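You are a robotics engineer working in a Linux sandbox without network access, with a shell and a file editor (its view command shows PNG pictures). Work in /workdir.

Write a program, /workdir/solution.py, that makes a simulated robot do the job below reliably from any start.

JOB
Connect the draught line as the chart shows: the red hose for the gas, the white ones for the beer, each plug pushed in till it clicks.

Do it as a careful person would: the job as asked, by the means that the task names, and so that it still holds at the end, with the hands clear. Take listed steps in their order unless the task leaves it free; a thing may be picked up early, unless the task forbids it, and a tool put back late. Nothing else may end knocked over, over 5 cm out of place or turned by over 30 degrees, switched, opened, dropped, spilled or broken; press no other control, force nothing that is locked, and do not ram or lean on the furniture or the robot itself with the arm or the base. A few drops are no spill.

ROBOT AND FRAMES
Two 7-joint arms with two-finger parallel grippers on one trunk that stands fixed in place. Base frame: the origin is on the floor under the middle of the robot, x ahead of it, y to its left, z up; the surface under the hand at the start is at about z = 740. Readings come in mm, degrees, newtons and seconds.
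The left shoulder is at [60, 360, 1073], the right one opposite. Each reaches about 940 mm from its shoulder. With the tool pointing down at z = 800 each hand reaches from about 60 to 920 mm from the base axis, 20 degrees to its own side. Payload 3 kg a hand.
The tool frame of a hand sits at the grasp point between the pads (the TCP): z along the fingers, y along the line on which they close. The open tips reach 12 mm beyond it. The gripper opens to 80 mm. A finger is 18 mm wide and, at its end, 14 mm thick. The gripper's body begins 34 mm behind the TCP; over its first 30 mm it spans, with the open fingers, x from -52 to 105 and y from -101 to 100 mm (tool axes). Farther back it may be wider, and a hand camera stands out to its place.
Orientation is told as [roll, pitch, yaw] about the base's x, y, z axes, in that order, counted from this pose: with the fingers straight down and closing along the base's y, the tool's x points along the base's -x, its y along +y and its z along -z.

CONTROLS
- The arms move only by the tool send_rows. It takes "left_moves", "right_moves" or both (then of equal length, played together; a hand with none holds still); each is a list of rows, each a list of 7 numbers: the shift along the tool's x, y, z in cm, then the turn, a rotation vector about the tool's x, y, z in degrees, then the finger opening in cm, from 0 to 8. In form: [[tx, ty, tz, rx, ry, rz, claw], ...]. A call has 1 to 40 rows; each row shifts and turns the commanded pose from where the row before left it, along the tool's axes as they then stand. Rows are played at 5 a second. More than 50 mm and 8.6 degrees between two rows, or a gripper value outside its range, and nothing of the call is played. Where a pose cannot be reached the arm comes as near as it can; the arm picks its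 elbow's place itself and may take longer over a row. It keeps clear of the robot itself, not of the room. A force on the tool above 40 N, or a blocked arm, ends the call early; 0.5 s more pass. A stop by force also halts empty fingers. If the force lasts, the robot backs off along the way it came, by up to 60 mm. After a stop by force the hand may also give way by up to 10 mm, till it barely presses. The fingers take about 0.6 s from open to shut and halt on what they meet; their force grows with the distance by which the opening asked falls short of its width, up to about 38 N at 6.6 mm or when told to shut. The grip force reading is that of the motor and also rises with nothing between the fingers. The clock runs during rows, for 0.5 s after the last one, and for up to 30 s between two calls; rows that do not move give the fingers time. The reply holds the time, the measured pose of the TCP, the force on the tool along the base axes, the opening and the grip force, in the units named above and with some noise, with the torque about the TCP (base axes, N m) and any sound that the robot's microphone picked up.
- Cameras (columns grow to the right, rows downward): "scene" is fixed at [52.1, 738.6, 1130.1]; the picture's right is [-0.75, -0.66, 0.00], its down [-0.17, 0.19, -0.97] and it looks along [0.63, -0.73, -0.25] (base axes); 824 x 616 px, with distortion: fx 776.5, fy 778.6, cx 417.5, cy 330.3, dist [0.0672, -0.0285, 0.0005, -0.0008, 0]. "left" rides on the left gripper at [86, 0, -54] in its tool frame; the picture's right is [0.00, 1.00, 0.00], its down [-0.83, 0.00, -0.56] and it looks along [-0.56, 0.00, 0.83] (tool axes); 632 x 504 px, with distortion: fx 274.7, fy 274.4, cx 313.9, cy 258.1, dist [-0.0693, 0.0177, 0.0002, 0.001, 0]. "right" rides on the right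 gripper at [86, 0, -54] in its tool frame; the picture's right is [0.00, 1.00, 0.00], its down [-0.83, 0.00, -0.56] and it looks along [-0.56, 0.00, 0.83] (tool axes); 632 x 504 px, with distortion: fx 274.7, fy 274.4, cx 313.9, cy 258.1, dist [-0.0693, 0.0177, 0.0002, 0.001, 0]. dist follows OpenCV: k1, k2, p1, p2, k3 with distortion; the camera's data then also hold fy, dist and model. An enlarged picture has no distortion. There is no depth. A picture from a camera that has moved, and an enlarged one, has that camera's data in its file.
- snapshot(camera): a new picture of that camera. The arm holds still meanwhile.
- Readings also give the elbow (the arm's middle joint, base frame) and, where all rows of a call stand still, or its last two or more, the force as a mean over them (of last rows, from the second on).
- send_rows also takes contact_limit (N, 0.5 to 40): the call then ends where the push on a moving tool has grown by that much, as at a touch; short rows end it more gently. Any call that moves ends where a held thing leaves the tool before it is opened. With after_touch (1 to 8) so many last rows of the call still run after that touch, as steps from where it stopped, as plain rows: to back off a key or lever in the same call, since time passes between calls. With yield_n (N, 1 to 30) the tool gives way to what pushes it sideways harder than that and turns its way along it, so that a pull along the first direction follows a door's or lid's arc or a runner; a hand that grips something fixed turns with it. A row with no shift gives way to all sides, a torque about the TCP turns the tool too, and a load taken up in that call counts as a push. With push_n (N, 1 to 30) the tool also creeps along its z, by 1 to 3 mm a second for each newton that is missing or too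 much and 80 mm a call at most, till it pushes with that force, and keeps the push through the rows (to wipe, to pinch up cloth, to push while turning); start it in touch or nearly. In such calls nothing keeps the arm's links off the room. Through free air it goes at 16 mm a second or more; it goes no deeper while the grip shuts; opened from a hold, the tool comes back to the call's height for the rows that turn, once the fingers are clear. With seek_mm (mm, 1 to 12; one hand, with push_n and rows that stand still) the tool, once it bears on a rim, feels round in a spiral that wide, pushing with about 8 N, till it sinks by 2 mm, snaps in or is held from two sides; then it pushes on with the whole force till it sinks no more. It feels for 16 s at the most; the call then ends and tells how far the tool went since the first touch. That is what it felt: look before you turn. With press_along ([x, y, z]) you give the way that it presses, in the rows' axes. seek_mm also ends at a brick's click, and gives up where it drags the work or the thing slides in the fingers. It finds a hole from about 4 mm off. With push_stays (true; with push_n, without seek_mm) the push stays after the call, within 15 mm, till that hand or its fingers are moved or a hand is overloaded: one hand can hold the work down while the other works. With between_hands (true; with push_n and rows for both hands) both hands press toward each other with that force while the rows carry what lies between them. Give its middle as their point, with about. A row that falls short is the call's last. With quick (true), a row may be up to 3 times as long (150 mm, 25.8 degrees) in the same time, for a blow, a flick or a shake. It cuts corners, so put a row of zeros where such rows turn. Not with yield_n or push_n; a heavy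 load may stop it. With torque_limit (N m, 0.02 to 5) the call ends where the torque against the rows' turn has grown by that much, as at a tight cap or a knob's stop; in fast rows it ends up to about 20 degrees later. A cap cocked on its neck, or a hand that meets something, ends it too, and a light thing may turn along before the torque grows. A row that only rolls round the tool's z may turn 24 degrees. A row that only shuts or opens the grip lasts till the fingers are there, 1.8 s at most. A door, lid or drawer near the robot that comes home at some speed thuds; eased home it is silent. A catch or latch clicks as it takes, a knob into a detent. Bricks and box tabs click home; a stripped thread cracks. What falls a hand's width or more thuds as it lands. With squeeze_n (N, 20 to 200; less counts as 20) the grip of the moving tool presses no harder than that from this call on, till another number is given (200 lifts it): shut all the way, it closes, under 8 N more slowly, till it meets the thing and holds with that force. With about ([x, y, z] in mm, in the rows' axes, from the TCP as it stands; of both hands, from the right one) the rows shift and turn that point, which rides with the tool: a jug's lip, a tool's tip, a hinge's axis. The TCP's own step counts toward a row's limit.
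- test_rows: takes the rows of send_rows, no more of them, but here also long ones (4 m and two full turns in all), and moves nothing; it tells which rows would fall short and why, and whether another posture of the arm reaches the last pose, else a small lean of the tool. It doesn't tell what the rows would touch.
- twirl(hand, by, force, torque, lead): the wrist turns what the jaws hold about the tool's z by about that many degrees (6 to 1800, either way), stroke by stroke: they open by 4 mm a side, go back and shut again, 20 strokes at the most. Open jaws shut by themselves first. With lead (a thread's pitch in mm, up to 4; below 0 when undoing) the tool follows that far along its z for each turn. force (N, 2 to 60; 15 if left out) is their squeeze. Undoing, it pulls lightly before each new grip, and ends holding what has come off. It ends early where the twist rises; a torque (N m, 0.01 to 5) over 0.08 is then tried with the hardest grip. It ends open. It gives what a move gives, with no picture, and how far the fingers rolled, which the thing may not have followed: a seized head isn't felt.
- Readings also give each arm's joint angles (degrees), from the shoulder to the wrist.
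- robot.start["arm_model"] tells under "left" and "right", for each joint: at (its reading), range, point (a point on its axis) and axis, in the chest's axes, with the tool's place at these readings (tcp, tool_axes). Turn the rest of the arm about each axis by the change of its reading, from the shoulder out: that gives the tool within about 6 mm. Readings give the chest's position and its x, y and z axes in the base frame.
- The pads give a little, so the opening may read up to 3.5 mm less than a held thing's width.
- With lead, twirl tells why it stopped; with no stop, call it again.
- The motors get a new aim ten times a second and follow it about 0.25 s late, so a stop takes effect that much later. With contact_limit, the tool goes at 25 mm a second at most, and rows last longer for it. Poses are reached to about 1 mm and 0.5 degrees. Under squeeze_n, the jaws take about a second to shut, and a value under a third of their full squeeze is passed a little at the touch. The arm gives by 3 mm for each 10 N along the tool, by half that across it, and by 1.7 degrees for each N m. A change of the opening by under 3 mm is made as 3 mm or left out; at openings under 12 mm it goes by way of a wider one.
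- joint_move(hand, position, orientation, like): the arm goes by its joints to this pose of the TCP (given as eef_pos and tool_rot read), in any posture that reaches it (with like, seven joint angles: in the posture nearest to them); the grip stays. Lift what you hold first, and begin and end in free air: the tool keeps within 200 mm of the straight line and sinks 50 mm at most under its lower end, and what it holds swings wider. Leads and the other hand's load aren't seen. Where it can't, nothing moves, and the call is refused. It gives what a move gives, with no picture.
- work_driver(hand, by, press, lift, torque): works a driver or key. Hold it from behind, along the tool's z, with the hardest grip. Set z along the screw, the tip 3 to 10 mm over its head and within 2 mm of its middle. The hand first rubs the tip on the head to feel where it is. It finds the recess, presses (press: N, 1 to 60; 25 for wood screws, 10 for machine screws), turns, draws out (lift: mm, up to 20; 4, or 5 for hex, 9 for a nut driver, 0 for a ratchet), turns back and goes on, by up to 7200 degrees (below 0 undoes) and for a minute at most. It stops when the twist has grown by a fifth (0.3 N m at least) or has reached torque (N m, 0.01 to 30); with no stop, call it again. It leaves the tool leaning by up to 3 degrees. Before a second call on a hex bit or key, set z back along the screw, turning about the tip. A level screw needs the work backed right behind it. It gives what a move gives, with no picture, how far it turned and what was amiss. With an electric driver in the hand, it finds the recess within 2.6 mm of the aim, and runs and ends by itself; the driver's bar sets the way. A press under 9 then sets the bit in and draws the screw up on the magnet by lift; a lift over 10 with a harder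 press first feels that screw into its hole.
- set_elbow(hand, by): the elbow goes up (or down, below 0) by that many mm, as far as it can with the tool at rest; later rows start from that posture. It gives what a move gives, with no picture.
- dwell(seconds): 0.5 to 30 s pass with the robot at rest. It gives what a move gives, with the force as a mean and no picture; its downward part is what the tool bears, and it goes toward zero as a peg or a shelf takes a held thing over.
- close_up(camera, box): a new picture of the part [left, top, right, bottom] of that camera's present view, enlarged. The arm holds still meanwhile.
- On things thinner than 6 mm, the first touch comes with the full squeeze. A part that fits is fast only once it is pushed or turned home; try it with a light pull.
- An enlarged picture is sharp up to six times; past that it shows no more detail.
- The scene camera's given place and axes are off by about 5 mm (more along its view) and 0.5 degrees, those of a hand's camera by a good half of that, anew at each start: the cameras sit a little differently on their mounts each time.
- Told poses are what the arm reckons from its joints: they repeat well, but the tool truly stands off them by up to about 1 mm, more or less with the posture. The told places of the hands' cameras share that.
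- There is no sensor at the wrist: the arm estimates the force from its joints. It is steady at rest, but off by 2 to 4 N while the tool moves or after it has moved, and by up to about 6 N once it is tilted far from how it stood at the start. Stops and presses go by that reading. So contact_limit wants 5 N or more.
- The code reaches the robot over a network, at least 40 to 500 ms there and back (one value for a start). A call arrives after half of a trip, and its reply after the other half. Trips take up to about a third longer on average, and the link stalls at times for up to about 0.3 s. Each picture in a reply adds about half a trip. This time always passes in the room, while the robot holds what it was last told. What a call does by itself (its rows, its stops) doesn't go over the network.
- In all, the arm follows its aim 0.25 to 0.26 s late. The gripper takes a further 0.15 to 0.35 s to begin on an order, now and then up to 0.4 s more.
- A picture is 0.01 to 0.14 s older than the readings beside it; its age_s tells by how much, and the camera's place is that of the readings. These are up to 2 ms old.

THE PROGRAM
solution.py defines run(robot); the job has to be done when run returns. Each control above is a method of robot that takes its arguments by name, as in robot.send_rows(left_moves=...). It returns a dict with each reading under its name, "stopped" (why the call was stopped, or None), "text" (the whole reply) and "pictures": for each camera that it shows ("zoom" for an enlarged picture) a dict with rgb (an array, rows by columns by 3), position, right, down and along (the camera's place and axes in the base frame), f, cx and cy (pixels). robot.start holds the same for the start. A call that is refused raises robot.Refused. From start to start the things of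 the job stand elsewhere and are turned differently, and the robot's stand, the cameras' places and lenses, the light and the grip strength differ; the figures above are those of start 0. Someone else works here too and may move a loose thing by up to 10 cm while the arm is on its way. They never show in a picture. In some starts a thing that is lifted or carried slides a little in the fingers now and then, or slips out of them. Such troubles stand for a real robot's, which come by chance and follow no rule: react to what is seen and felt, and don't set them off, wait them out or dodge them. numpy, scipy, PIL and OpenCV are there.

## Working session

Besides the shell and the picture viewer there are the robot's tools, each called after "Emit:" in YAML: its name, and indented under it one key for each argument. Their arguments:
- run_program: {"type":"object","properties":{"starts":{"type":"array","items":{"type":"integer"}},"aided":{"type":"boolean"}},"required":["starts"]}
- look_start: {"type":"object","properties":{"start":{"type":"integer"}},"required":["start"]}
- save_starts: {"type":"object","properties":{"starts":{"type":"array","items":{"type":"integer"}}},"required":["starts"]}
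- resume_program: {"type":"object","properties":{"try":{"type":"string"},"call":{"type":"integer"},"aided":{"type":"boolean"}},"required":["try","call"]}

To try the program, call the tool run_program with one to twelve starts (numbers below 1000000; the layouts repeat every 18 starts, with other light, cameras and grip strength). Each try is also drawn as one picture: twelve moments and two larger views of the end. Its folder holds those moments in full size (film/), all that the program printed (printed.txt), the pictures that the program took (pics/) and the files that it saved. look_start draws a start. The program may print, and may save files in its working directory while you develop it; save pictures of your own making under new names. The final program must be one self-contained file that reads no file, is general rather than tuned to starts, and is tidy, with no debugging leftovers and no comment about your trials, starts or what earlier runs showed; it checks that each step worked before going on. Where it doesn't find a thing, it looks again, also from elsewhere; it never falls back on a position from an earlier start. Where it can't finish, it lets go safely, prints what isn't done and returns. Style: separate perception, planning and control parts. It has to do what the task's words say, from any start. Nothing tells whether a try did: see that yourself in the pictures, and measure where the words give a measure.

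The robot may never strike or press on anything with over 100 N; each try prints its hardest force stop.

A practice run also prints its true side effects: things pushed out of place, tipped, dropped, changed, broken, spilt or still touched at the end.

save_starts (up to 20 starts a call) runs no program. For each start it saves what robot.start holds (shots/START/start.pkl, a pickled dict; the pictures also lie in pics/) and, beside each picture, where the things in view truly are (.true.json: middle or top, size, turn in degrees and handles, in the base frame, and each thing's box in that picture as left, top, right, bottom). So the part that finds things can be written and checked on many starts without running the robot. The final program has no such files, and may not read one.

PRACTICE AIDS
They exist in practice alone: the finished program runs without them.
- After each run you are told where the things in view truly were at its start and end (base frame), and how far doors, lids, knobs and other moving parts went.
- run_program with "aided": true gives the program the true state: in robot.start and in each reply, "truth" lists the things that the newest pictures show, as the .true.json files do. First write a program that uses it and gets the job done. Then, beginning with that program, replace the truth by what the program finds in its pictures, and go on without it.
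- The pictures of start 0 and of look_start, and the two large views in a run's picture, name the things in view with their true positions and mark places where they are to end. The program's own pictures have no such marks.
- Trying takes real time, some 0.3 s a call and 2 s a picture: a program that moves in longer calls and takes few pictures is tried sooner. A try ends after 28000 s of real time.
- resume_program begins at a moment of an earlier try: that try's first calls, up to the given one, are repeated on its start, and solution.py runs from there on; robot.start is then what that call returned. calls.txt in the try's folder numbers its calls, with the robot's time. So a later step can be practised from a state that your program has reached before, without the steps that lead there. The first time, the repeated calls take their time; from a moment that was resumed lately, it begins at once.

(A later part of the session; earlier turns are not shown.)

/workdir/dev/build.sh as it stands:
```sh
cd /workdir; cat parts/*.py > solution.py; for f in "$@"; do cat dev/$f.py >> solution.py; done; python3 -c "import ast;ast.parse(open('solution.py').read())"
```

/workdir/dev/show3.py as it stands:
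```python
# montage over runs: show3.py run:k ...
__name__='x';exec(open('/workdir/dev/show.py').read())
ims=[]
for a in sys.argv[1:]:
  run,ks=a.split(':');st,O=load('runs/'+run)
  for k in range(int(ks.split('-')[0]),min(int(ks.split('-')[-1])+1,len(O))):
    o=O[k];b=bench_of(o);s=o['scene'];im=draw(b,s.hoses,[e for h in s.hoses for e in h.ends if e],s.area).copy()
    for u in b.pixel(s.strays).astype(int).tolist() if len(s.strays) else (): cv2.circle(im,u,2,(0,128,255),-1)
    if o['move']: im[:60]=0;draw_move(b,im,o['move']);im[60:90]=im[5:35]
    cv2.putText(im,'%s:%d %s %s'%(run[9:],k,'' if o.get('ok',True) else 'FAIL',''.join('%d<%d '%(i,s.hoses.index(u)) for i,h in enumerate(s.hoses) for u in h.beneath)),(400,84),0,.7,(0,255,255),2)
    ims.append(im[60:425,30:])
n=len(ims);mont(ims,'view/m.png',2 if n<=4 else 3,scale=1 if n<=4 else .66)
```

Emit:
run_program:
  starts: [900029,900047,900065,900004]
  aided: true

```text
start 900029: the program ran to its end; ended at 249 s after 95 calls; force stops 0; side effects: none; picture: runs/032_start900029/film.png
truly, at the start (base frame, mm): red hose middle [664.0, 126.0, 751.0]; hose plug middle [654.0, -8.0, 748.0], turned 14.0 degrees; hose plug middle [709.0, 0.0, 748.0], turned 21.0 degrees; white hose middle [680.0, 252.0, 744.0]; hose plug middle [575.0, 169.0, 748.0], turned -36.0 degrees; hose plug middle [617.0, 133.0, 748.0], turned -28.0 degrees; white hose middle [684.0, -228.0, 744.0]; hose plug middle [660.0, -99.0, 748.0], turned 3.0 degrees; hose plug middle [707.0, -94.0, 748.0], turned 6.0 degrees; white hose middle [583.0, -285.0, 745.0]; hose plug middle [549.0, -166.0, 751.0], turned -62.0 degrees; hose plug middle [581.0, -153.0, 748.0], turned 168.0 degrees; notched divider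 middle [615.0, 345.0, 780.0], turned 0.0 degrees; stubby bottle middle [751.0, 366.0, 824.0], turned -17.0 degrees; thumb nut middle [562.0, 430.0, 747.0], turned -90.0 degrees; stubby bottle middle [747.0, 443.0, 824.0], turned -40.0 degrees
truly, at the end (base frame, mm): red hose middle [568.0, -19.0, 749.0]; hose plug middle [654.0, -112.0, 749.0], turned 89.0 degrees; hose plug middle [643.0, -129.0, 748.0], turned -96.0 degrees; white hose middle [564.0, 148.0, 744.0]; hose plug middle [696.0, 130.0, 748.0], turned 97.0 degrees; hose plug middle [695.0, 185.0, 748.0], turned 101.0 degrees; white hose middle [688.0, -227.0, 744.0]; hose plug middle [690.0, -100.0, 748.0], turned -10.0 degrees; hose plug middle [709.0, -95.0, 748.0], turned 5.0 degrees; white hose middle [544.0, -12.0, 744.0]; hose plug middle [658.0, -74.0, 750.0], turned 164.0 degrees; hose plug middle [667.0, -58.0, 750.0], turned 150.0 degrees; thumb nut middle [562.0, 485.0, 747.0], turned -90.0 degrees; thumb nut middle [562.0, 430.0, 747.0], turned -90.0 degrees
Not done: CO2 OUT to KEG GAS
Not done: KEG BEER to FILTER IN
Not done: FILTER OUT to COOLER IN
Not done: COOLER OUT to TAP IN
hhhh! cpu 19

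start 900047: the program ran to its end; ended at 263 s after 100 calls; force stops 0; side effects: none; picture: runs/032_start900047/film.png
truly, at the start (base frame, mm): red hose middle [664.0, 126.0, 751.0]; hose plug middle [654.0, -8.0, 748.0], turned 14.0 degrees; hose plug middle [709.0, 0.0, 748.0], turned 21.0 degrees; white hose middle [680.0, 252.0, 744.0]; hose plug middle [575.0, 169.0, 748.0], turned -36.0 degrees; hose plug middle [617.0, 133.0, 748.0], turned -28.0 degrees; white hose middle [684.0, -228.0, 744.0]; hose plug middle [660.0, -99.0, 748.0], turned 3.0 degrees; hose plug middle [707.0, -94.0, 748.0], turned 6.0 degrees; white hose middle [583.0, -285.0, 745.0]; hose plug middle [549.0, -166.0, 751.0], turned -62.0 degrees; hose plug middle [581.0, -153.0, 748.0], turned 168.0 degrees; notched divider middle [615.0, 345.0, 780.0], turned 0.0 degrees; stubby bottle middle [751.0, 366.0, 824.0], turned -17.0 degrees; thumb nut middle [562.0, 430.0, 747.0], turned -90.0 degrees; locking peg middle [617.0, 446.0, 749.0], turned -90.0 degrees
truly, at the end (base frame, mm): red hose middle [664.0, 126.0, 751.0]; hose plug middle [654.0, -8.0, 748.0], turned 14.0 degrees; hose plug middle [709.0, 0.0, 748.0], turned 21.0 degrees; white hose middle [680.0, 252.0, 744.0]; hose plug middle [575.0, 169.0, 748.0], turned -36.0 degrees; hose plug middle [617.0, 133.0, 748.0], turned -28.0 degrees; white hose middle [563.0, -271.0, 762.0]; hose plug middle [636.0, -161.0, 749.0], turned 147.0 degrees; hose plug middle [650.0, -178.0, 748.0], turned 143.0 degrees; white hose middle [561.0, -123.0, 745.0]; hose plug middle [682.0, -68.0, 749.0], turned -147.0 degrees; hose plug middle [670.0, -55.0, 749.0], turned -169.0 degrees; thumb nut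 middle [562.0, 485.0, 747.0], turned -90.0 degrees; thumb nut middle [562.0, 430.0, 747.0], turned -90.0 degrees
Not done: CO2 OUT to KEG GAS
Not done: KEG BEER to FILTER IN
Not done: FILTER OUT to COOLER IN
Not done: COOLER OUT to TAP IN
hhhh cpu 13

start 900065: the program ran to its end; ended at 253 s after 99 calls; force stops 0; side effects: none; picture: runs/032_start900065/film.png
truly, at the start (base frame, mm): red hose middle [664.0, 126.0, 751.0]; hose plug middle [654.0, -8.0, 748.0], turned 14.0 degrees; hose plug middle [709.0, 0.0, 748.0], turned 21.0 degrees; white hose middle [680.0, 252.0, 744.0]; hose plug middle [575.0, 169.0, 748.0], turned -36.0 degrees; hose plug middle [617.0, 133.0, 748.0], turned -28.0 degrees; white hose middle [684.0, -228.0, 744.0]; hose plug middle [660.0, -99.0, 748.0], turned 3.0 degrees; hose plug middle [707.0, -94.0, 748.0], turned 6.0 degrees; white hose middle [583.0, -285.0, 745.0]; hose plug middle [549.0, -166.0, 751.0], turned -62.0 degrees; hose plug middle [581.0, -153.0, 748.0], turned 168.0 degrees; notched divider middle [615.0, 345.0, 780.0], turned 0.0 degrees; thumb nut middle [562.0, 430.0, 747.0], turned -90.0 degrees; locking peg middle [617.0, 446.0, 749.0], turned -90.0 degrees; stubby bottle middle [751.0, 366.0, 824.0], turned -17.0 degrees
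truly, at the end (base frame, mm): red hose middle [582.0, 25.0, 745.0]; hose plug middle [679.0, -55.0, 749.0], turned 61.0 degrees; hose plug middle [701.0, -15.0, 749.0], turned -12.0 degrees; white hose middle [680.0, 252.0, 744.0]; hose plug middle [575.0, 169.0, 748.0], turned -36.0 degrees; hose plug middle [617.0, 133.0, 748.0], turned -34.0 degrees; white hose middle [548.0, -36.0, 747.0]; hose plug middle [662.0, -94.0, 767.0], turned -22.0 degrees; hose plug middle [666.0, -92.0, 748.0], turned -95.0 degrees; white hose middle [605.0, -125.0, 747.0]; hose plug middle [694.0, -223.0, 750.0], turned -177.0 degrees; hose plug middle [711.0, -204.0, 749.0], turned 138.0 degrees; thumb nut middle [562.0, 485.0, 747.0], turned -90.0 degrees; thumb nut middle [562.0, 430.0, 747.0], turned -90.0 degrees
Not done: CO2 OUT to KEG GAS
Not done: KEG BEER to FILTER IN
Not done: FILTER OUT to COOLER IN
Not done: COOLER OUT to TAP IN
hhhh cpu 13

start 900004: the program ran to its end; ended at 246 s after 95 calls; force stops 0; side effects: none; picture: runs/032_start900004/film.png
truly, at the start (base frame, mm): red hose middle [580.0, 205.0, 744.0]; hose plug middle [598.0, 72.0, 748.0], turned 23.0 degrees; hose plug middle [651.0, 91.0, 748.0], turned 23.0 degrees; white hose middle [484.0, 150.0, 744.0]; hose plug middle [457.0, 18.0, 748.0], turned 4.0 degrees; hose plug middle [513.0, 18.0, 748.0], turned 4.0 degrees; white hose middle [655.0, -266.0, 744.0]; hose plug middle [603.0, -156.0, 748.0], turned 36.0 degrees; hose plug middle [652.0, -128.0, 748.0], turned 38.0 degrees; white hose middle [506.0, -193.0, 744.0]; hose plug middle [447.0, -72.0, 748.0], turned 18.0 degrees; hose plug middle [501.0, -59.0, 748.0], turned 18.0 degrees; notched divider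 middle [515.0, 345.0, 780.0], turned 0.0 degrees; stubby bottle middle [647.0, 357.0, 824.0], turned -15.0 degrees; thumb nut middle [462.0, 430.0, 747.0], turned -90.0 degrees; locking peg middle [517.0, 446.0, 749.0], turned -90.0 degrees
truly, at the end (base frame, mm): red hose middle [495.0, 197.0, 746.0]; hose plug middle [469.0, 56.0, 748.0], turned 24.0 degrees; hose plug middle [568.0, 82.0, 749.0], turned -71.0 degrees; white hose middle [521.0, 151.0, 746.0]; hose plug middle [580.0, 38.0, 749.0], turned -56.0 degrees; hose plug middle [536.0, 24.0, 748.0], turned 9.0 degrees; white hose middle [655.0, -266.0, 744.0]; hose plug middle [603.0, -156.0, 748.0], turned 36.0 degrees; hose plug middle [652.0, -128.0, 748.0], turned 38.0 degrees; white hose middle [506.0, -193.0, 744.0]; hose plug middle [447.0, -72.0, 748.0], turned 18.0 degrees; hose plug middle [501.0, -59.0, 748.0], turned 18.0 degrees; notched divider middle [515.0, 345.0, 780.0], turned 0.0 degrees; locking peg middle [517.0, 446.0, 749.0], turned -90.0 degrees; locking peg middle [565.0, 462.0, 749.0], turned -90.0 degrees; stubby bottle middle [647.0, 443.0, 824.0], turned -40.0 degrees
Not done: CO2 OUT to KEG GAS
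Not done: KEG BEER to FILTER IN
Not done: FILTER OUT to COOLER IN
Not done: COOLER OUT to TAP IN
hhhh cpu 13
```

```bash
cd /workdir && export OMP_NUM_THREADS=1 && for s in 900029 900047 900065 900004; do grep -E "MOVE|PRINT Try|STRETCH" runs/032_start$s/log.txt; echo; done; python3 dev/show3.py 032_start900029:0-3 032_start900047:0-3 032_start900065:0-3 032_start900004:0-3
```

```text
MOVE hoist white right None link 16 [ 565.6 -276.5   92.9] cost 4.56 0.48 [558.1  -2.2 -28. ]
   STRETCH [ 565.6 -276.5  743. ] (np.float64(0.0), np.float32(0.99872047))
MOVE hoist red right None link 3 [640.2  73.2 104.4] cost 3.39 0.31 [627.1   5.3 147.9]
   STRETCH [640.2  73.2 743. ] (np.float64(3.0), np.float32(0.99958235))
MOVE hoist white left None link 1 [ 599.6  200.4 -131.2] cost 3.99 0.30 [654.7 130.6  -1.8]
   STRETCH [599.6 200.4 747.6] (np.float64(2.0), np.float32(0.9987846))
MOVE hoist white right None link 20 [615.4 -67.5 160.8] cost 2.37 0.55 [594.5 -67.7 132.9]
   STRETCH [615.4 -67.5 747.6] (np.float64(-3.0), np.float32(0.7121524))
PRINT Trying anew: the fingers met something

MOVE hoist white right None link 5 [ 565.9 -278.3   89.7] cost 4.73 0.30 [525.  -98.   78.4]
   STRETCH [ 565.9 -278.3  743. ] (np.float64(-1.0), np.float32(0.989675))
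MOVE hoist white right None link 17 [ 653.7 -201.7   83.2] cost 0.44 0.30 [ 575.6 -247.    53.1]
   STRETCH [ 653.7 -201.7  743. ] (np.float64(0.0), np.float32(0.9894355))
MOVE hoist white right None link 5 [521.  -97.   81.2] cost 2.45 0.30 [596.1   6.5 -52.1]
   STRETCH [521. -97. 743.] (np.float64(0.0), np.float32(0.9988486))
MOVE hoist white left None link 16 [560.3 -26.8 -44. ] cost 2.27 0.30 [ 579.4 -134.    40.1]
   STRETCH [560.3 -26.8 743. ] (np.float64(1.0), np.float32(0.9982234))

MOVE hoist white right None link 16 [ 565.7 -276.8   89. ] cost 4.74 0.30 [604.8  55.  -44.9]
   STRETCH [ 565.7 -276.8  743. ] (np.float64(-2.0), np.float32(0.9979373))
MOVE hoist white right None link 19 [ 658.7 -159.1   85.9] cost 2.70 0.30 [617.8 -58.3 -32.2]
   STRETCH [ 658.7 -159.1  744.5] (np.float64(1.0), np.float32(0.99825585))
MOVE hoist white right None link 5 [612.8  56.3 141. ] cost 0.45 0.30 [ 611.9 -139.2  140. ]
   STRETCH [612.8  56.3 743. ] (np.float64(3.0), np.float32(0.99075097))
MOVE hoist red left None link 20 [655.6  25.  -80.2] cost 1.47 0.30 [647.6 -31.4 -35.8]
   STRETCH [655.6  25.  747.6] (np.float64(-1.0), np.float32(0.99969524))

MOVE hoist white left None link 5 [ 516.4  143.9 -100.7] cost 1.49 0.30 [509.7 143.9 -55.7]
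   STRETCH [516.4 143.9 743. ] (np.float64(0.0), np.float32(0.9923536))
MOVE hoist white left None link 4 [514.  123.  -58.1] cost 2.05 0.30 [438.6 103.2 -80. ]
   STRETCH [514. 123. 743.] (np.float64(0.0), np.float32(0.99885976))
MOVE hoist white left None link 2 [480.6  56.1 -97.3] cost 1.08 0.30 [549.3  93.5 -54. ]
   STRETCH [480.6  56.1 744.5] (np.float64(0.0), np.float32(0.99801654))
MOVE hoist red left None link 3 [573.  147.  -60.8] cost 3.31 0.30 [469.4 137.3 -88.2]
   STRETCH [573. 147. 743.] (np.float64(0.0), np.float32(0.9995462))
```

View /workdir/view/m.png

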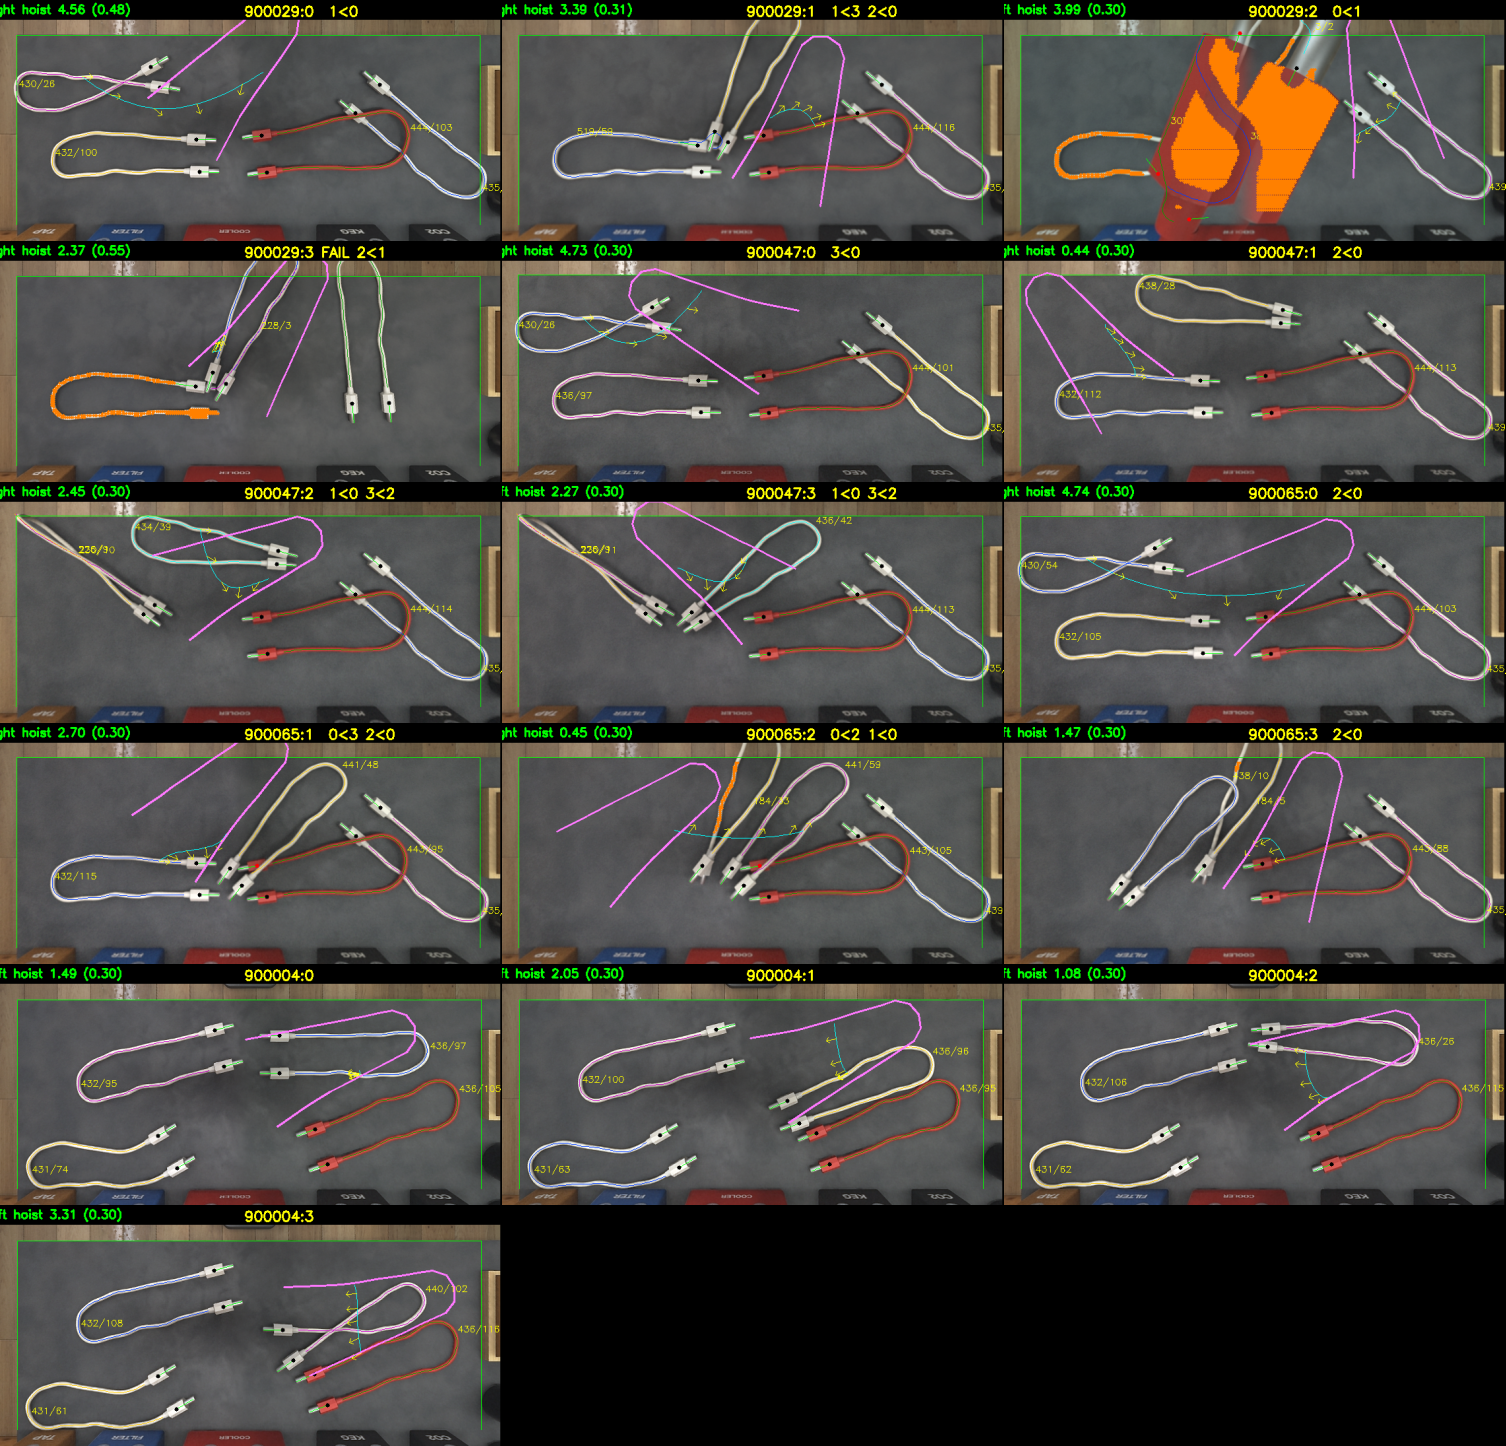

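```bash
cd /workdir && cp -r parts old/parts_v7_neck && for f in 00_head 20_perception 30_planning 40_control 50_job; do echo "== $f"; diff old/parts_v6/$f.py parts/$f.py; done
```

```text
== 00_head
== 20_perception
== 30_planning
143c143,144
< PLUG_LINKS = (0, len(LINKS) - 1)
---
> PLUG_LINKS, HOSE_LINKS = (0, len(LINKS) - 1), range(1, len(LINKS) - 1)
> NECK_LINKS = (*HOSE_LINKS[:5], *HOSE_LINKS[-5:])
187a189,197
> def in_last_half(link):
>     return link >= len(LINKS) / 2
> 
> 
> def outward_yaw(chain, link):
>     """The yaw of a link, taken toward the nearer plug."""
>     return link_yaws(chain)[link] + 180.0 * (not in_last_half(link))
> 
> 
267,269c277,279
<     It holds a plug in order to insert it in `port` or to hoist the whole hose to another place,
<     holds one link of the chain in order to pull it along, or rakes the hose away from the
<     appliances with open fingers.
---
>     It holds a plug in order to insert it in `port`, holds the hose at or near a plug in order to
>     hoist it to another place, holds any link of the chain in order to pull it along, or rakes
>     the hose away from the appliances with open fingers.
415a426
>         self.crossed = self_gap(self.chain) < 10
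454,455c465,466
<         end = self.hose.ends[link > len(LINKS) / 2]
<         if not (end and end.pinned and self_gap(self.chain) < 10):
---
>         end = self.hose.ends[in_last_half(link)]
>         if not (end and end.pinned and self.crossed):
507c518
<     def stretch_grips(self):
---
>     def stretch_grips(self, kind, links, cost=0.0):
510c521
<         for link, flip in itertools.product(range(1, len(LINKS) - 1), (0, 180)):
---
>         for link, flip in itertools.product(links, (0, 180)):
514c525,527
<                 yield from self.grips_at(PULL, link, pose, HOSE_OPENING, 0.3 + 1.5 * ramp(bend, 22, 38))
---
>                 from_tips = np.abs(STATIONS[link:link + 2].mean() - STATIONS[[0, -1]])
>                 yield from self.grips_at(kind, link, pose, HOSE_OPENING, cost + 0.3 + 1.5 * ramp(bend, 22, 38),
>                                          back=from_tips.min() - PLUG_TIP)
597c610
<         cost += 3 * BLOCKED * len(self.linked)
---
>         cost += 3 * BLOCKED * len(self.linked) + BLOCKED * (self.crossed and not self.seated)
606,607c619,621
<         turns = np.sign([-turn if grip.link else turn for grip in grips]) * (157 - 28 * np.log(springiness))
<         yaws = goals[:, 2] + [plug_poses(self.chain, grip.link)[2] - grip.start[2] for grip in grips]
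---
>         backward = np.array([in_last_half(grip.link) for grip in grips])
>         turns = np.sign(np.where(backward, -turn, turn)) * (157 - 28 * np.log(springiness))
>         yaws = wrap(goals[:, 2] + [outward_yaw(self.chain, grip.link) - grip.start[2] for grip in grips])
615c629
<         return np.where([[[grip.link > 0]] for grip in grips], chains[:, ::-1], chains), cost
---
>         return np.where(backward[:, None, None], chains[:, ::-1], chains), cost
720c734
<             controls = np.linspace(grip.start, goal + Z * (grip.start[2] - plug_poses(self.chain, grip.link)[2]), 4)
---
>             controls = np.linspace(grip.start, goal + Z * (grip.start[2] - wrap(outward_yaw(self.chain, grip.link))), 4)
773c787,788
<             grips = [replace(grip, arch=ARCH * bool(caught)) for grip in self.plug_grips(HOIST, cost)]
---
>             grips = itertools.chain(self.plug_grips(HOIST, cost), self.stretch_grips(HOIST, NECK_LINKS, cost + 0.6))
>             grips = [replace(grip, arch=ARCH * bool(caught)) for grip in grips]
776c791
<             grips = itertools.chain(self.plug_grips(PULL), self.stretch_grips())
---
>             grips = itertools.chain(self.plug_grips(PULL), self.stretch_grips(PULL, HOSE_LINKS))
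== 40_control
214c214
<     return (aim_at_stretch(hand, move) if grip.kind == PULL else aim_at_rake(hand, move)), None
---
>     return (aim_at_rake(hand, move) if grip.kind == RAKE else aim_at_stretch(hand, move)), None
== 50_job
78c78
<         tiles = [hand.look(np.c_[grid((face_x - 340, face_x + 25), middle + np.array(ys)), np.full(4, BENCH_Z)])
---
>         tiles = [hand.look(np.c_[grid((face_x - 340, face_x + 45), middle + np.array(ys)), np.full(4, BENCH_Z)])
```

```bash
cd /workdir && cat parts/20_perception.py
```

```text
# ---------------------------------------------------------------------------------------------
# Perception
# ---------------------------------------------------------------------------------------------

def sample(image, uv):
    """Bilinear samples of a one-channel image at (column, row) places."""
    return ndimage.map_coordinates(image, [uv[..., 1], uv[..., 0]], order=1, mode="constant")


class View:
    """A hand camera's picture, placed by the tool's pose and the camera's mount on the tool."""

    def __init__(self, picture, tool_position, tool_axes, mount):
        self.picture, self.tool_position, self.tool_axes = picture, tool_position, tool_axes
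        self.rgb = picture["rgb"]
        self.focal = np.array([picture["f"], picture.get("fy", picture["f"])])
        self.centre = np.array([picture["cx"], picture["cy"]])
        self.dist = np.array(picture.get("dist", np.zeros(5)), float)
        self.place(mount)

    def place(self, mount):
        """`mount` holds the camera's place in the tool frame and a small turn off its told axes."""
        self.position = self.tool_position + self.tool_axes @ mount[:3]
        told = np.array([self.picture[k] for k in ("right", "down", "along")], float)
        turn = Rotation.from_rotvec(self.tool_axes @ mount[3:], degrees=True)
        self.axes = (turn * Rotation.from_matrix(told.T)).as_matrix().T

    def project(self, points):
        q = (np.asarray(points) - self.position) @ self.axes.T
        x, y = (np.clip(q[..., i] / np.maximum(q[..., 2], 1.0), -2.0, 2.0) for i in (0, 1))
        k1, k2, p1, p2, k3 = self.dist
        r2 = x * x + y * y
        radial = 1 + r2 * (k1 + r2 * (k2 + r2 * k3))
        return np.stack([x * radial + 2 * p1 * x * y + p2 * (r2 + 2 * x * x),
                         y * radial + 2 * p2 * x * y + p1 * (r2 + 2 * y * y)],
                        axis=-1) * self.focal + self.centre

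    def rays(self, uv):
        seen = ((np.reshape(uv, (-1, 2)) - self.centre) / self.focal)[:, None]
        flat = cv2.undistortPointsIter(seen, np.eye(3), self.dist, None, None, (3, 30, 1e-8))[:, 0]
        d = np.c_[flat, np.ones(len(flat))] @ self.axes
        return d / np.linalg.norm(d, axis=1, keepdims=True)

    def rectify(self, origin, column_step, row_step, size):
        """The picture laid out on a plane; black where the plane is out of view."""
        rows, columns = np.mgrid[:size[1], :size[0]]
        uv = self.project(origin + columns[..., None] * column_step + rows[..., None] * row_step)
        return cv2.remap(self.rgb, uv.astype(np.float32), None, cv2.INTER_LINEAR).astype(np.float32)


def slide_to_plane(eye, points, axis, value):
    """Where the lines from `eye` through `points` meet the plane on which that axis has `value`."""
    d = points - eye
    return eye + d * ((value - eye[..., axis]) / d[..., axis])[..., None]


# --- Sockets ---

def find_filter(view):
    """Rough (x, y) of the foot of the blue filter's front, or None."""
    image = cv2.GaussianBlur(view.rgb, (0, 0), 1.2).astype(float) + 4
    blue = (image[..., 2] > 1.3 * image[..., 0]) & (image[..., 2] > 1.1 * image[..., 1])
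    labels, count = ndimage.label(ndimage.binary_opening(blue, np.ones((5, 5))))
    if not count:
        return None
    rows, columns = np.nonzero(labels == 1 + np.bincount(labels.ravel())[1:].argmax())
    if len(rows) < 500:
        return None
    spots = slide_to_plane(view.position, view.position + view.rays(np.c_[columns, rows]), 2, BENCH_Z)
    front = np.percentile(spots[:, 0], 1)
    return np.array([front, np.median(spots[spots[:, 0] < front + 25, 1])])


def colour_name(rgb):
    red, green, blue = rgb + 4.0
    if blue > 1.25 * red:
        return "blue"
    if red > 1.3 * blue and red - blue > 16:
        return "red" if green - blue < 0.25 * (red - blue) else "wood"
    return "black"


def find_rings(view, face_x):
    """Pixel place and surrounding colour of each socket ring on an upright face near `face_x`."""
    scale, half = 0.5, 29
    radius = np.hypot(*np.mgrid[-half:half + 1, -half:half + 1]) * scale
    inner, outer = RING_RADII
    pattern = ramp(radius, inner - 0.25, inner + 0.25) * ramp(radius, outer + 0.25, outer - 0.25)
    origin = np.array([face_x, view.position[1] - 400, BENCH_Z + 130])
    image = view.rectify(origin, scale * Y, -scale * Z, (1600, 320))
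    match = cv2.matchTemplate(image.min(axis=2), cv2.GaussianBlur(np.float32(pattern), (0, 0), 1.3),
                              cv2.TM_CCOEFF_NORMED)
    peaks = (match == ndimage.maximum_filter(match, 41)) & (match > 0.66)
    rings = []
    for v, u in np.argwhere(peaks[1:-1, 1:-1]) + 1:
        patch = image[v:v + 2 * half + 1, u:u + 2 * half + 1]
        if not patch.max(axis=2).all():
            continue
        du, dv = ((c - a) / (2 * (2 * b - a - c)) for a, b, c in (match[v, u - 1:u + 2], match[v - 1:v + 2, u]))
        spot = origin + scale * ((u + du + half) * Y - (v + dv + half) * Z)
        rings.append((view.project(spot), np.median(patch[radius > outer + 2], axis=0)))
    return rings


def ring_rays(views, face_x):
    """One record for each ring in each view: (side, view, ray, colour round it)."""
    return [(side, view, view.rays(uv)[0], rgb)
            for side in views for view in views[side] for uv, rgb in find_rings(view, face_x)]


def meet_face(seen, face_x):
    eyes = np.array([view.position for _, view, _, _ in seen])
    return slide_to_plane(eyes, eyes + np.array([ray for _, _, ray, _ in seen]), 0, face_x)


def sweep_face(views, guess_x):
    """The x of the plane on which the rings of the several views fall together."""
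    seen = [s for offset in (-30, 0, 30) for s in ring_rays(views, guess_x + offset)]
    if len(seen) < 10:
        raise Trouble("no sockets in view")

    def agreement(x):
        spots = meet_face(seen, x)
        return np.exp(-((spots[:, None] - spots) ** 2).sum(axis=2) / 50).sum()
    return max(np.arange(guess_x - 80, guess_x + 80, 2.0), key=agreement)


def name_sockets(ys, colours):
    """Port names of sockets that are listed from left to right."""
    groups = [[0]]
    for i in range(1, len(ys)):
        if colours[i] == colours[i - 1] and ys[i - 1] - ys[i] < 80:
            groups[-1].append(i)
        else:
            groups.append([i])
    names = [name for g in groups for name in PORTS.get((colours[g[0]], len(g)), (None,) * len(g))]
    if sorted(filter(None, names)) != sorted(COLOUR_OF):
        raise Trouble("not every socket was found")
    return names


def measure_sockets(views, mounts, guess_x):
    """Fit the row of sockets and both camera mounts to the rings seen from several poses.

    Returns the sockets as each arm reckons them, {side: {port: place}}, and the mounts.
    """
    face_x = sweep_face(views, guess_x)
    seen = ring_rays(views, face_x)
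    spots = meet_face(seen, face_x)
    level = np.median(spots[:, 2])
    order = [i for i in np.argsort(-spots[:, 1]) if abs(spots[i, 2] - level) < 12]
    groups = np.split(order, 1 + np.flatnonzero(-np.diff(spots[order, 1]) > 14))
    groups = [g for g in groups if len(g) >= 3]
    ys = [np.median(spots[g, 1]) for g in groups]
    names = name_sockets(ys, [colour_name(np.median([seen[i][3] for i in g], axis=0)) for g in groups])

    sides = list(views)
    used = [seen[i] for g in groups for i in g]
    socket = np.concatenate([[k] * len(g) for k, g in enumerate(groups)])
    arm = np.array([sides.index(s[0]) for s in used])
    eyes = np.array([s[1].position for s in used])
    axes = np.array([s[1].tool_axes for s in used])
    rays = np.array([s[2] for s in used])
    spread = np.tile([3.0, 3.0, 3.0, 0.3, 0.3, 0.3, 0.8, 0.8, 0.8], len(sides))

    def unpack(p):
        row = np.c_[np.full(len(ys), p[0]), p[2:2 + len(ys)], np.full(len(ys), p[1])]
        per_arm = p[2 + len(ys):].reshape(len(sides), 9)
        return row[None] + per_arm[:, None, 6:], per_arm[:, :6]

    def residuals(p):
        places, change = unpack(p)
        shift, turn = (np.einsum("nij,nj->ni", axes, c) for c in (change[arm, :3], np.radians(change[arm, 3:])))
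        miss = np.cross(places[arm, socket] - eyes - shift, rays + np.cross(turn, rays))
        return np.r_[miss.ravel() / 0.5, p[2 + len(ys):] / spread]

    fit = optimize.least_squares(residuals, np.r_[face_x, level, ys, 0 * spread], loss="soft_l1")
    if np.median(np.abs(fit.fun)) > 1.5:
        raise Trouble("the views of the sockets disagree")
    places, change = unpack(fit.x)
    return ({side: {name: place for name, place in zip(names, row) if name} for side, row in zip(sides, places)},
            {side: mounts[side] + c for side, c in zip(sides, change)})


# --- The bench from above ---

@dataclass
class End:
    """One end of a hose: a plug that lies loose, or one that sits in the socket `port`."""
    centre: np.ndarray
    yaw: float
    port: str = None
    doubt: float = 0.0
    pitch: float = 0.0
    pinned: bool = False    # the hose's other half lies across this one

    @property
    def tail(self):
        return self.centre - PLUG_TAIL * heading(self.yaw)

    @property
    def tip(self):
        pitch = np.radians(self.pitch)
        return self.centre + PLUG_TIP * (np.cos(pitch) * heading(self.yaw) + np.sin(pitch) * Z)


@dataclass(eq=False)
class Hose:
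    """A hose from the collar of ends[0] on; ends[1] is None where that plug was not seen."""
    colour: str
    ends: tuple
    points: np.ndarray
    certainty: float = 0.0
    beneath: Counter = field(default_factory=Counter)   # the hoses that lie across this one, and how often

    @property
    def ports(self):
        return [end.port for end in self.ends if end and end.port]


def seated_end(port, place):
    return End(place - PLUG_HALF * X, 0.0, port)


def colour_maps(image, reach):
    """How white and how red each pixel is (0 to 1), in an image that is scaled to the mat's grey."""
    darkest = image.min(axis=2)
    ground = cv2.morphologyEx(cv2.blur(darkest, (3, 3)), cv2.MORPH_OPEN, np.ones((reach, reach), np.uint8))
    ground = np.clip(cv2.blur(ground, (reach, reach)), 0.6, 1.3)
    white = ramp(darkest / ground, 1.3, 1.7) * ramp(darkest / (image.max(axis=2) + 1e-3), 0.6, 0.72)
    red = ramp(image[..., 0] / (image[..., 1:].max(axis=2) + 0.1), 1.45, 1.95)
    return {"white": white, "red": red}


class BenchMap:
    """The bench in front of the appliances at 1 mm a pixel, from pictures that share one viewpoint."""
    LEVEL = BENCH_Z + 5
    DEPTH = 400

    def __init__(self, tiles, face_x, y_range):
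        self.eye = tiles[0].position
        self.face_x = face_x
        self.origin = np.array([face_x - self.DEPTH, y_range[0], self.LEVEL])
        size = (int(y_range[1] - y_range[0]), self.DEPTH + 40)
        total, weight = 0.0, 1e-6
        for tile in tiles:
            image = tile.rectify(self.origin, Y, X, size)
            inside = ndimage.binary_erosion(image.any(axis=2), iterations=2)
            mat = np.median(image[150:self.DEPTH - 20][inside[150:self.DEPTH - 20]], axis=0)
            share = ndimage.distance_transform_edt(inside)[..., None] ** 2
            total, weight = total + share * image / mat, weight + share
        self.image = np.float32(total / weight)
        self.shown = colour_maps(self.image, 31)
        self.maps = {colour: shown.copy() for colour, shown in self.shown.items()}
        for shown in self.maps.values():
            shown[self.DEPTH + 1:] = 0

    def pixel(self, points):
        return (slide_to_plane(self.eye, np.asarray(points), 2, self.LEVEL) - self.origin)[..., 1::-1]

    def point(self, uv, z):
        flat = self.origin + uv[..., :1] * Y + uv[..., 1:] * X
        return slide_to_plane(self.eye, flat, 2, z)

    def free_area(self):
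        """(front x, right y, left y) of the bare mat; edges or other things bound it."""
        image = cv2.blur(self.image, (3, 3))
        grey = (image.min(axis=2) > 0.8 * image.max(axis=2)) & (image[..., 1] > 0.5)
        free = (grey | (ndimage.maximum_filter(self.maps["red"], 7) > 0.5))[:self.DEPTH - 5]
        middle = free.shape[1] // 2

        def run_out(share, limit):
            stops = np.flatnonzero(ndimage.median_filter(share, 5) < limit)
            return stops[0] if len(stops) else len(share)
        front = len(free) - run_out(free[::-1, middle - 250:middle + 250].mean(axis=1), 0.7)
        share = free[front + 5:].mean(axis=0)
        right, left = middle - run_out(share[middle::-1], 0.6), middle + run_out(share[middle:], 0.8)
        return self.origin[0] + front, self.origin[1] + right, self.origin[1] + left

    def holds_plug(self, end, colour):
        """Whether a plug of that colour stands out of the socket, hard by the face."""
        body = end.centre + np.array([[u, v, 6.0] for u in (-10, -5, 0, 5) for v in (-4, 0, 4)])
        return sample(self.shown[colour], self.pixel(body)).mean() > 0.6

    def evidence(self, colour):
        """The map of one colour, undecided where a hose of the other one may hide it."""
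        other = self.maps["red" if colour == "white" else "white"]
        return np.maximum(self.maps[colour], 0.62 * ndimage.maximum_filter(other, 3))


def grid(us, vs):
    return np.array(list(itertools.product(us, vs)), float)


def find_plugs(bench, colour, seated):
    """Loose plugs of a colour, best first: a thick oblong with a hose at one end only."""
    own, shown = bench.maps[colour], bench.evidence(colour)
    body = grid(range(-10, 11, 4), range(-6, 7, 3))
    beside = np.r_[grid(range(-12, 13, 4), (-12.5, 12.5)), grid((-18, -22, 18, 22), (-8, 8))]
    behind, ahead = grid((-19, -23, -27, -31, -35, -39), (0,)), grid((35, 38, 41), (0,))
    shape = ((1.0, shown, body), (-0.6, own, beside), (0.15, shown, behind), (-0.1, own, ahead))
    edges = ((1.0, shown, np.r_[grid(range(-12, 13, 3), (-7, 7)), grid((-12, 12), (-5, -6, 5, 6))]),
             (-1.0, own, np.r_[grid(range(-12, 13, 3), (-10, 10)), grid((-15.5, 15.5), (-6.5, -7.5, 6.5, 7.5))]))

    def best_yaws(pattern, spots, yaws):
        turns = [np.array([[np.sin(a), np.cos(a)], [np.cos(a), -np.sin(a)]]) for a in np.radians(yaws)]
        scores = np.array([sum(weight * sample(image, spots[:, None] + part @ turn).mean(axis=1)
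                               for weight, image, part in pattern) for turn in turns])
        return scores.max(axis=0), yaws[scores.argmax(axis=0)]

    spots = np.argwhere(cv2.blur(own, (11, 11))[::2, ::2] > 0.55)[:, ::-1] * 2.0
    scores, yaws = best_yaws(shape, spots, np.arange(0, 360, 7.5))
    taken = [bench.pixel(point) for end in seated for point in (end.centre, end.tail)]
    plugs = []
    for i in np.argsort(-scores):
        if scores[i] < 0.82 or len(plugs) == 8:
            break
        if all(np.linalg.norm(spots[i] - t) > 15 for t in taken):
            near = spots[i] + grid(range(-5, 6), range(-5, 6))
            fits, turns = best_yaws(edges, near, yaws[i] + np.arange(-10, 11, 2.0))
            plugs.append(End(bench.point(near[fits.argmax()], BENCH_Z + PLUG_RADIUS), wrap(turns[fits.argmax()]),
                             doubt=1.0 - float(ramp(scores[i], 0.85, 1.03))))
            taken += [spots[i], bench.pixel(plugs[-1].tail + 6 * heading(plugs[-1].yaw))]
    return plugs


def follow(shown, start, angle, goals, outside):
    """Beam search along a hose in the map.

    `goals` are (pixel, angle) at which it may end. Returns {goal index: [(cost, pixels)]};
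    the index None stands for running off the mat.
    """
    step = 4.0
    turns = np.radians(np.arange(-21, 22, 3.5))
    place, angle, cost = start[None], np.array([angle]), np.zeros(1)
    history, arrivals = [], {}
    for n in range(1, int(1.2 * HOSE_LENGTH / step)):
        parent = np.repeat(np.arange(len(place)), len(turns))
        turn = np.tile(turns, len(place))
        angle = angle[parent] + turn
        ahead = np.c_[np.cos(angle), np.sin(angle)]
        across = ahead[:, ::-1] * [-1, 1]
        place = place[parent] + step * ahead
        far_left, left, middle, right, far_right = (sample(shown, place + k * across) for k in (-5, -1.8, 0, 1.8, 5))
        cost = (cost[parent] + 3.0 * (1 - (left + middle + right) / 3) ** 2
                + 0.15 * np.minimum(far_left, far_right) + (4.0 if n > 2 else 1.0) * turn ** 2)
        order = np.argsort(cost)
        order = order[cost[order] < min(cost[order[0]] + 14, 45)]
        if not len(order):
            break
        cell = np.round(np.c_[place[order] / 1.3, angle[order] / 0.12]).astype(int) @ [1 << 24, 1 << 12, 1]
        order = order[np.sort(np.unique(cell, return_index=True)[1])]
        region = np.round(place[order] / 8).astype(int) @ [1 << 12, 1]
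        by_region = np.argsort(region, kind="stable")
        rank = np.arange(len(order)) - np.searchsorted(region[by_region], region[by_region])
        order = order[np.sort(by_region[rank < 20])][:400]
        place, angle, cost = place[order], angle[order], cost[order]
        history.append((place, parent[order]))
        for k, (goal, goal_angle) in enumerate(goals):
            total = cost + ((place - goal) ** 2).sum(axis=1) / 8 + 8 * (1 - np.cos(angle - goal_angle))
            i = total.argmin()
            if total[i] - cost[i] < 6:
                arrivals.setdefault(k, []).append((total[i], n, i))
        off = np.flatnonzero(outside(place))
        if len(off):
            arrivals.setdefault(None, []).append((cost[off[0]], n, off[0]))

    def path(n, i):
        pixels = []
        for places, parents in history[n - 1::-1]:
            pixels.append(places[i])
            i = parents[i]
        return np.array(pixels + [start])[::-1]
    return {k: [(c, path(n, i)) for c, n, i in found] for k, found in arrivals.items()}


def lift_trace(bench, pixels, first, last):
    """The trace in space: a loose hose lies on the bench, and a stiff one slopes down from a socket."""
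    s = arc_lengths(pixels)
    z = np.full(len(s), BENCH_Z + HOSE_RADIUS)
    for end, distance in ((first, s), (last, s[-1] - s)):
        if end:
            reach = DROOP if end.port else 50.0
            rise = end.centre[2] - BENCH_Z - HOSE_RADIUS
            z = np.maximum(z, BENCH_Z + HOSE_RADIUS + rise * np.cos(np.pi / 2 * ramp(distance, 0, reach)) ** 2)
    return bench.point(pixels, z)


def pairings(free, links):
    """Every way of choosing links among the ends `free` that uses no end twice."""
    if not free:
        yield ()
        return
    first, rest = free[0], free[1:]
    yield from pairings(rest, links)
    for other in (None,) + rest:
        if (first, other) in links:
            for more in pairings(tuple(k for k in rest if k != other), links):
                yield ((first, other),) + more


def trace_hoses(bench, colour, ends, area, known):
    """Join the ends into hoses that are smooth, of the right length and cover what is seen.

    `known` are the hoses of the last look: plugs that have not moved likely keep their mates.
    """
    front, right, _ = area
    shown = bench.evidence(colour)
    goals = []
    for end in ends:
        tail, centre = bench.pixel([end.tail, end.centre])
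        goals.append((tail, np.arctan2(*(centre - tail)[::-1])))

    def outside(uv):
        return (uv[:, 0] < right - bench.origin[1] - 2) | (uv[:, 1] < front - bench.origin[0] - 2)

    def unmoved(end):
        return next((k for k, hose in enumerate(known) for old in hose.ends if old and hose.colour == colour
                     and np.linalg.norm(old.centre - end.centre) < 6 and abs(wrap(old.yaw - end.yaw)) < 20), None)

    links = {}
    for i, (tail, angle) in enumerate(goals):
        for j, found in follow(shown, tail, angle + np.pi, goals, outside).items():
            if j == i:
                continue
            key = (i, j) if j is None or i < j else (j, i)
            for cost, pixels in found:
                points = lift_trace(bench, pixels, ends[i], None if j is None else ends[j])
                excess = arc_lengths(points)[-1] - HOSE_LENGTH
                if j is None:
                    cost += 14 + max(excess, 0) / 4 - 0.02 * len(pixels)
                else:
                    cost += min((excess / 9) ** 2, abs(excess) / 3, 12 if outside(pixels).sum() > 5 else np.inf)
                    if ends[i].port and ends[j].port:
                        cost += -4 if MATE_OF[ends[i].port] == ends[j].port else 8
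                    elif unmoved(ends[i]) is not None and unmoved(ends[j]) is not None:
                        former = [known[unmoved(ends[k])] for k in (i, j)]
                        trust = 2 + 0.5 * min(16, *(hose.certainty for hose in former))
                        cost += -trust if former[0] is former[1] else trust
                if cost < links.get(key, (np.inf,))[0]:
                    links[key] = (cost, pixels, points if key[0] == i else points[::-1])

    marks = np.argwhere(ndimage.binary_erosion(bench.maps[colour] > 0.6)[::2, ::2])[:, ::-1] * 2.0
    for end in ends:
        axis = bench.pixel(end.centre + np.outer(np.arange(-20, 31, 5), heading(end.yaw)))
        marks = marks[cKDTree(axis).query(marks)[0] > 11]
    covers = {key: cKDTree(link[1]).query(marks)[0] < 4.5 for key, link in links.items()}

    def total(choice):
        used = {k for key in choice for k in key}
        times = np.sum([covers[key] for key in choice], axis=0)
        return (sum(links[key][0] for key in choice) - 0.12 * (times > 0).sum() + 0.03 * (times > 1).sum()
                + sum(25 * (1 - end.doubt) for k, end in enumerate(ends) if k not in used))

    count = sum(row[0] == colour for row in CHART)
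    ranked = sorted(((total(c), c) for c in pairings(tuple(range(len(ends))), links)
                     if sum(1 if j is not None else 0.5 for _, j in c) <= count), key=lambda r: r[0])
    lowest, best = ranked[0]
    return [Hose(colour, (ends[i], None if j is None else ends[j]), links[i, j][2],
                 next(cost for cost, c in ranked if (i, j) not in c) - lowest) for i, j in best]


def centre_line(bench, hose):
    """Pixels along the middle of a hose and its plugs, 1 mm apart."""
    first, last = ([end.centre + PLUG_HALF * heading(end.yaw)] if end else [] for end in hose.ends)
    pixels = bench.pixel([*first, *hose.points, *last])
    return along_curve(pixels, np.arange(0, arc_lengths(pixels)[-1], 1.0))


def roughness(bench, pixels):
    """How much the colour changes along a line; where hoses cross, the upper one is the smoother."""
    across = np.gradient(pixels, axis=0)[:, ::-1] * [1, -1]
    shades = [np.mean([sample(bench.image[..., c], pixels + k * across) for k in (-1, 0, 1)], axis=0) for c in range(3)]
    return np.abs(np.diff(np.log(np.add(shades, 0.1)))).sum()


def note_crossings(bench, hoses):
    """Find out what lies on top wherever a hose crosses another one or itself."""
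    lines = {hose: centre_line(bench, hose) for hose in hoses}
    for first, second in itertools.combinations_with_replacement(hoses, 2):
        ours, theirs = lines[first], lines[second]
        if first is second:
            ours, theirs = ours[:len(ours) // 2 - 15], ours[len(ours) // 2 + 15:]
        if min(len(ours), len(theirs)) < 2:
            continue
        gaps = cKDTree(theirs).query(ours)[0]
        for (stretch,) in ndimage.find_objects(ndimage.label(gaps < 7)[0]):
            crossing = theirs[cKDTree(ours[stretch]).query(theirs)[0] < 7]
            if gaps[stretch].min() > 2 or min(len(ours[stretch]), len(crossing)) < 2:
                continue
            first_on_top = roughness(bench, ours[stretch]) < roughness(bench, crossing)
            if first is not second:
                lower, upper = (second, first) if first_on_top else (first, second)
                lower.beneath[upper] += 1
            elif first.ends[int(first_on_top)]:
                first.ends[int(first_on_top)].pinned = True


def find_strays(bench, hoses, area):
    """Points of hose or plug on the bench that belong to no trace."""
    seen = ndimage.binary_erosion(np.maximum(*bench.maps.values()) > 0.6)
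    pixels = np.argwhere(seen[::3, ::3])[:, ::-1] * 3.0
    for hose in hoses:
        pixels = pixels[cKDTree(centre_line(bench, hose)).query(pixels)[0] > 18]
    points = bench.point(pixels, BENCH_Z + HOSE_RADIUS)
    front, right, left = area
    return points[(points[:, 0] > front + 5) & (points[:, 0] < bench.face_x - 20)
                  & (points[:, 1] > right + 5) & (points[:, 1] < left - 8)]


# --- From close by ---

def close_map(view, colour):
    """How white or how red each pixel of a close view is, on a scale on which shade is a mere offset."""
    image = np.log(cv2.GaussianBlur(view.rgb, (0, 0), 1.0).astype(np.float32) + 6)
    return image[..., 0] - image[..., 1:].max(axis=2) if colour == "red" else image.min(axis=2)


def stands_out(image, inside, outside):
    """How clearly (0 to 1) the pixels `inside` stand out from those `outside`."""
    return np.tanh(np.maximum(sample(image, inside) - sample(image, outside), 0) / 0.22)


def find_stretch(view, colour, place, yaw):
    """How far to the left of `place` a stretch of hose with that yaw runs, and how clearly (0 to 1)."""
    image, shifts = close_map(view, colour), np.arange(-14, 14.1, 1.0)
    points = place + np.outer(np.linspace(-9, 9, 7), heading(yaw)) + shifts[:, None, None] * heading(yaw + 90)
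    scores = np.min([stands_out(image, view.project(points + side * 1.5), view.project(points + side * 8))
                     for side in (heading(yaw + 90), heading(yaw - 90))], axis=0).mean(axis=1)
    best = np.argmax(ndimage.uniform_filter1d(scores, 3) - np.abs(shifts) / 100)
    return shifts[best], scores[best]


def plug_outline(view, centre, yaw, pitch, roll):
    """Points on the outline of a lying plug's body in a view, and steps of 1 mm outward from them.

    The rear end is left out: it is in its own shade.
    """
    corner = np.radians(roll + 22.5 + 45.0 * np.arange(8))[:, None]
    ahead, left, up = Rotation.from_euler("ZY", [yaw, -pitch], degrees=True).as_matrix().T
    rim = PLUG_RADIUS / np.cos(np.pi / 8) * (np.cos(corner) * left + np.sin(corner) * up)
    corners = view.project(centre + np.r_[rim + PLUG_HALF * ahead, rim - PLUG_HALF * ahead])
    first = cv2.convexHull(np.float32(corners), returnPoints=False)[:, 0]
    second = np.roll(first, -1)
    lit = (first < 8) | (second < 8)
    start, edge = corners[first[lit]], corners[second[lit]] - corners[first[lit]]
    length = np.linalg.norm(edge, axis=1)
    at = np.linspace(0, length.sum(), 90, endpoint=False)
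    k = np.searchsorted(np.cumsum(length), at, side="right")
    direction = edge[k] / length[k, None]
    points = start[k] + (at - np.cumsum(length)[k] + length[k])[:, None] * direction
    return points, direction[:, ::-1] * [1, -1] * view.focal[0] / ((centre - view.position) @ view.axes[2])


def fit_plug(views, colour, guess, search):
    """Fit a plug's outline to close views, from a guess that is within `search` mm.

    Returns the plug and the weakest contrast (0 to 1) along its outline in a view.
    """
    maps = [close_map(view, colour) for view in views]
    in_space = len(views) > 1
    frame = np.array([heading(guess.yaw), heading(guess.yaw + 90), Z * in_space])

    def contrasts(p, widths):
        out = []
        for view, image in zip(views, maps):
            points, outward = plug_outline(view, guess.centre + p[:3] @ frame, guess.yaw + p[3], *p[4:] * in_space)
            steps = np.multiply.outer(widths, outward)
            out.append(stands_out(image, points - steps, points + steps).mean())
        return np.array(out)

    def cost(p, widths):
        return 0.0002 * p[2] ** 2 + 0.00003 * p[4] ** 2 - contrasts(p, widths).mean()

    def refined(p):
        for widths, size in (((1.0, 2.0, 3.0), 2.0), ((0.4, 0.9), 0.6)):
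            simplex = np.r_[[p], p + size * np.diag([1, 1, 0.5, 3, 2, 4])]
            fit = optimize.minimize(cost, p, args=(widths,), method="Nelder-Mead",
                                    options=dict(initial_simplex=simplex, xatol=0.1, fatol=1e-4))
            p = fit.x
        return fit

    offsets = np.arange(-search, search + 0.1, 2.0)
    rough = min((np.r_[u, v, np.zeros(4)] for u in offsets for v in offsets), key=lambda p: cost(p, (1.5, 3.0)))
    rolls = (0, 15, 30) if in_space else (0,)
    p = min((refined(np.r_[rough[:5], roll]) for roll in rolls), key=lambda fit: fit.fun).x
    return End(guess.centre + p[:3] @ frame, guess.yaw + p[3], pitch=p[4]), contrasts(p, (1.0, 2.0)).min()
```

```bash
cd /workdir && cp old/parts_v6/30_planning.py old/parts_v6/40_control.py parts/ && diff -r old/parts_v6 parts; cp -r parts old/parts_v8 && sh dev/build.sh wrap
```

```text
diff -r old/parts_v6/50_job.py parts/50_job.py
78c78
<         tiles = [hand.look(np.c_[grid((face_x - 340, face_x + 25), middle + np.array(ys)), np.full(4, BENCH_Z)])
---
>         tiles = [hand.look(np.c_[grid((face_x - 340, face_x + 45), middle + np.array(ys)), np.full(4, BENCH_Z)])
```

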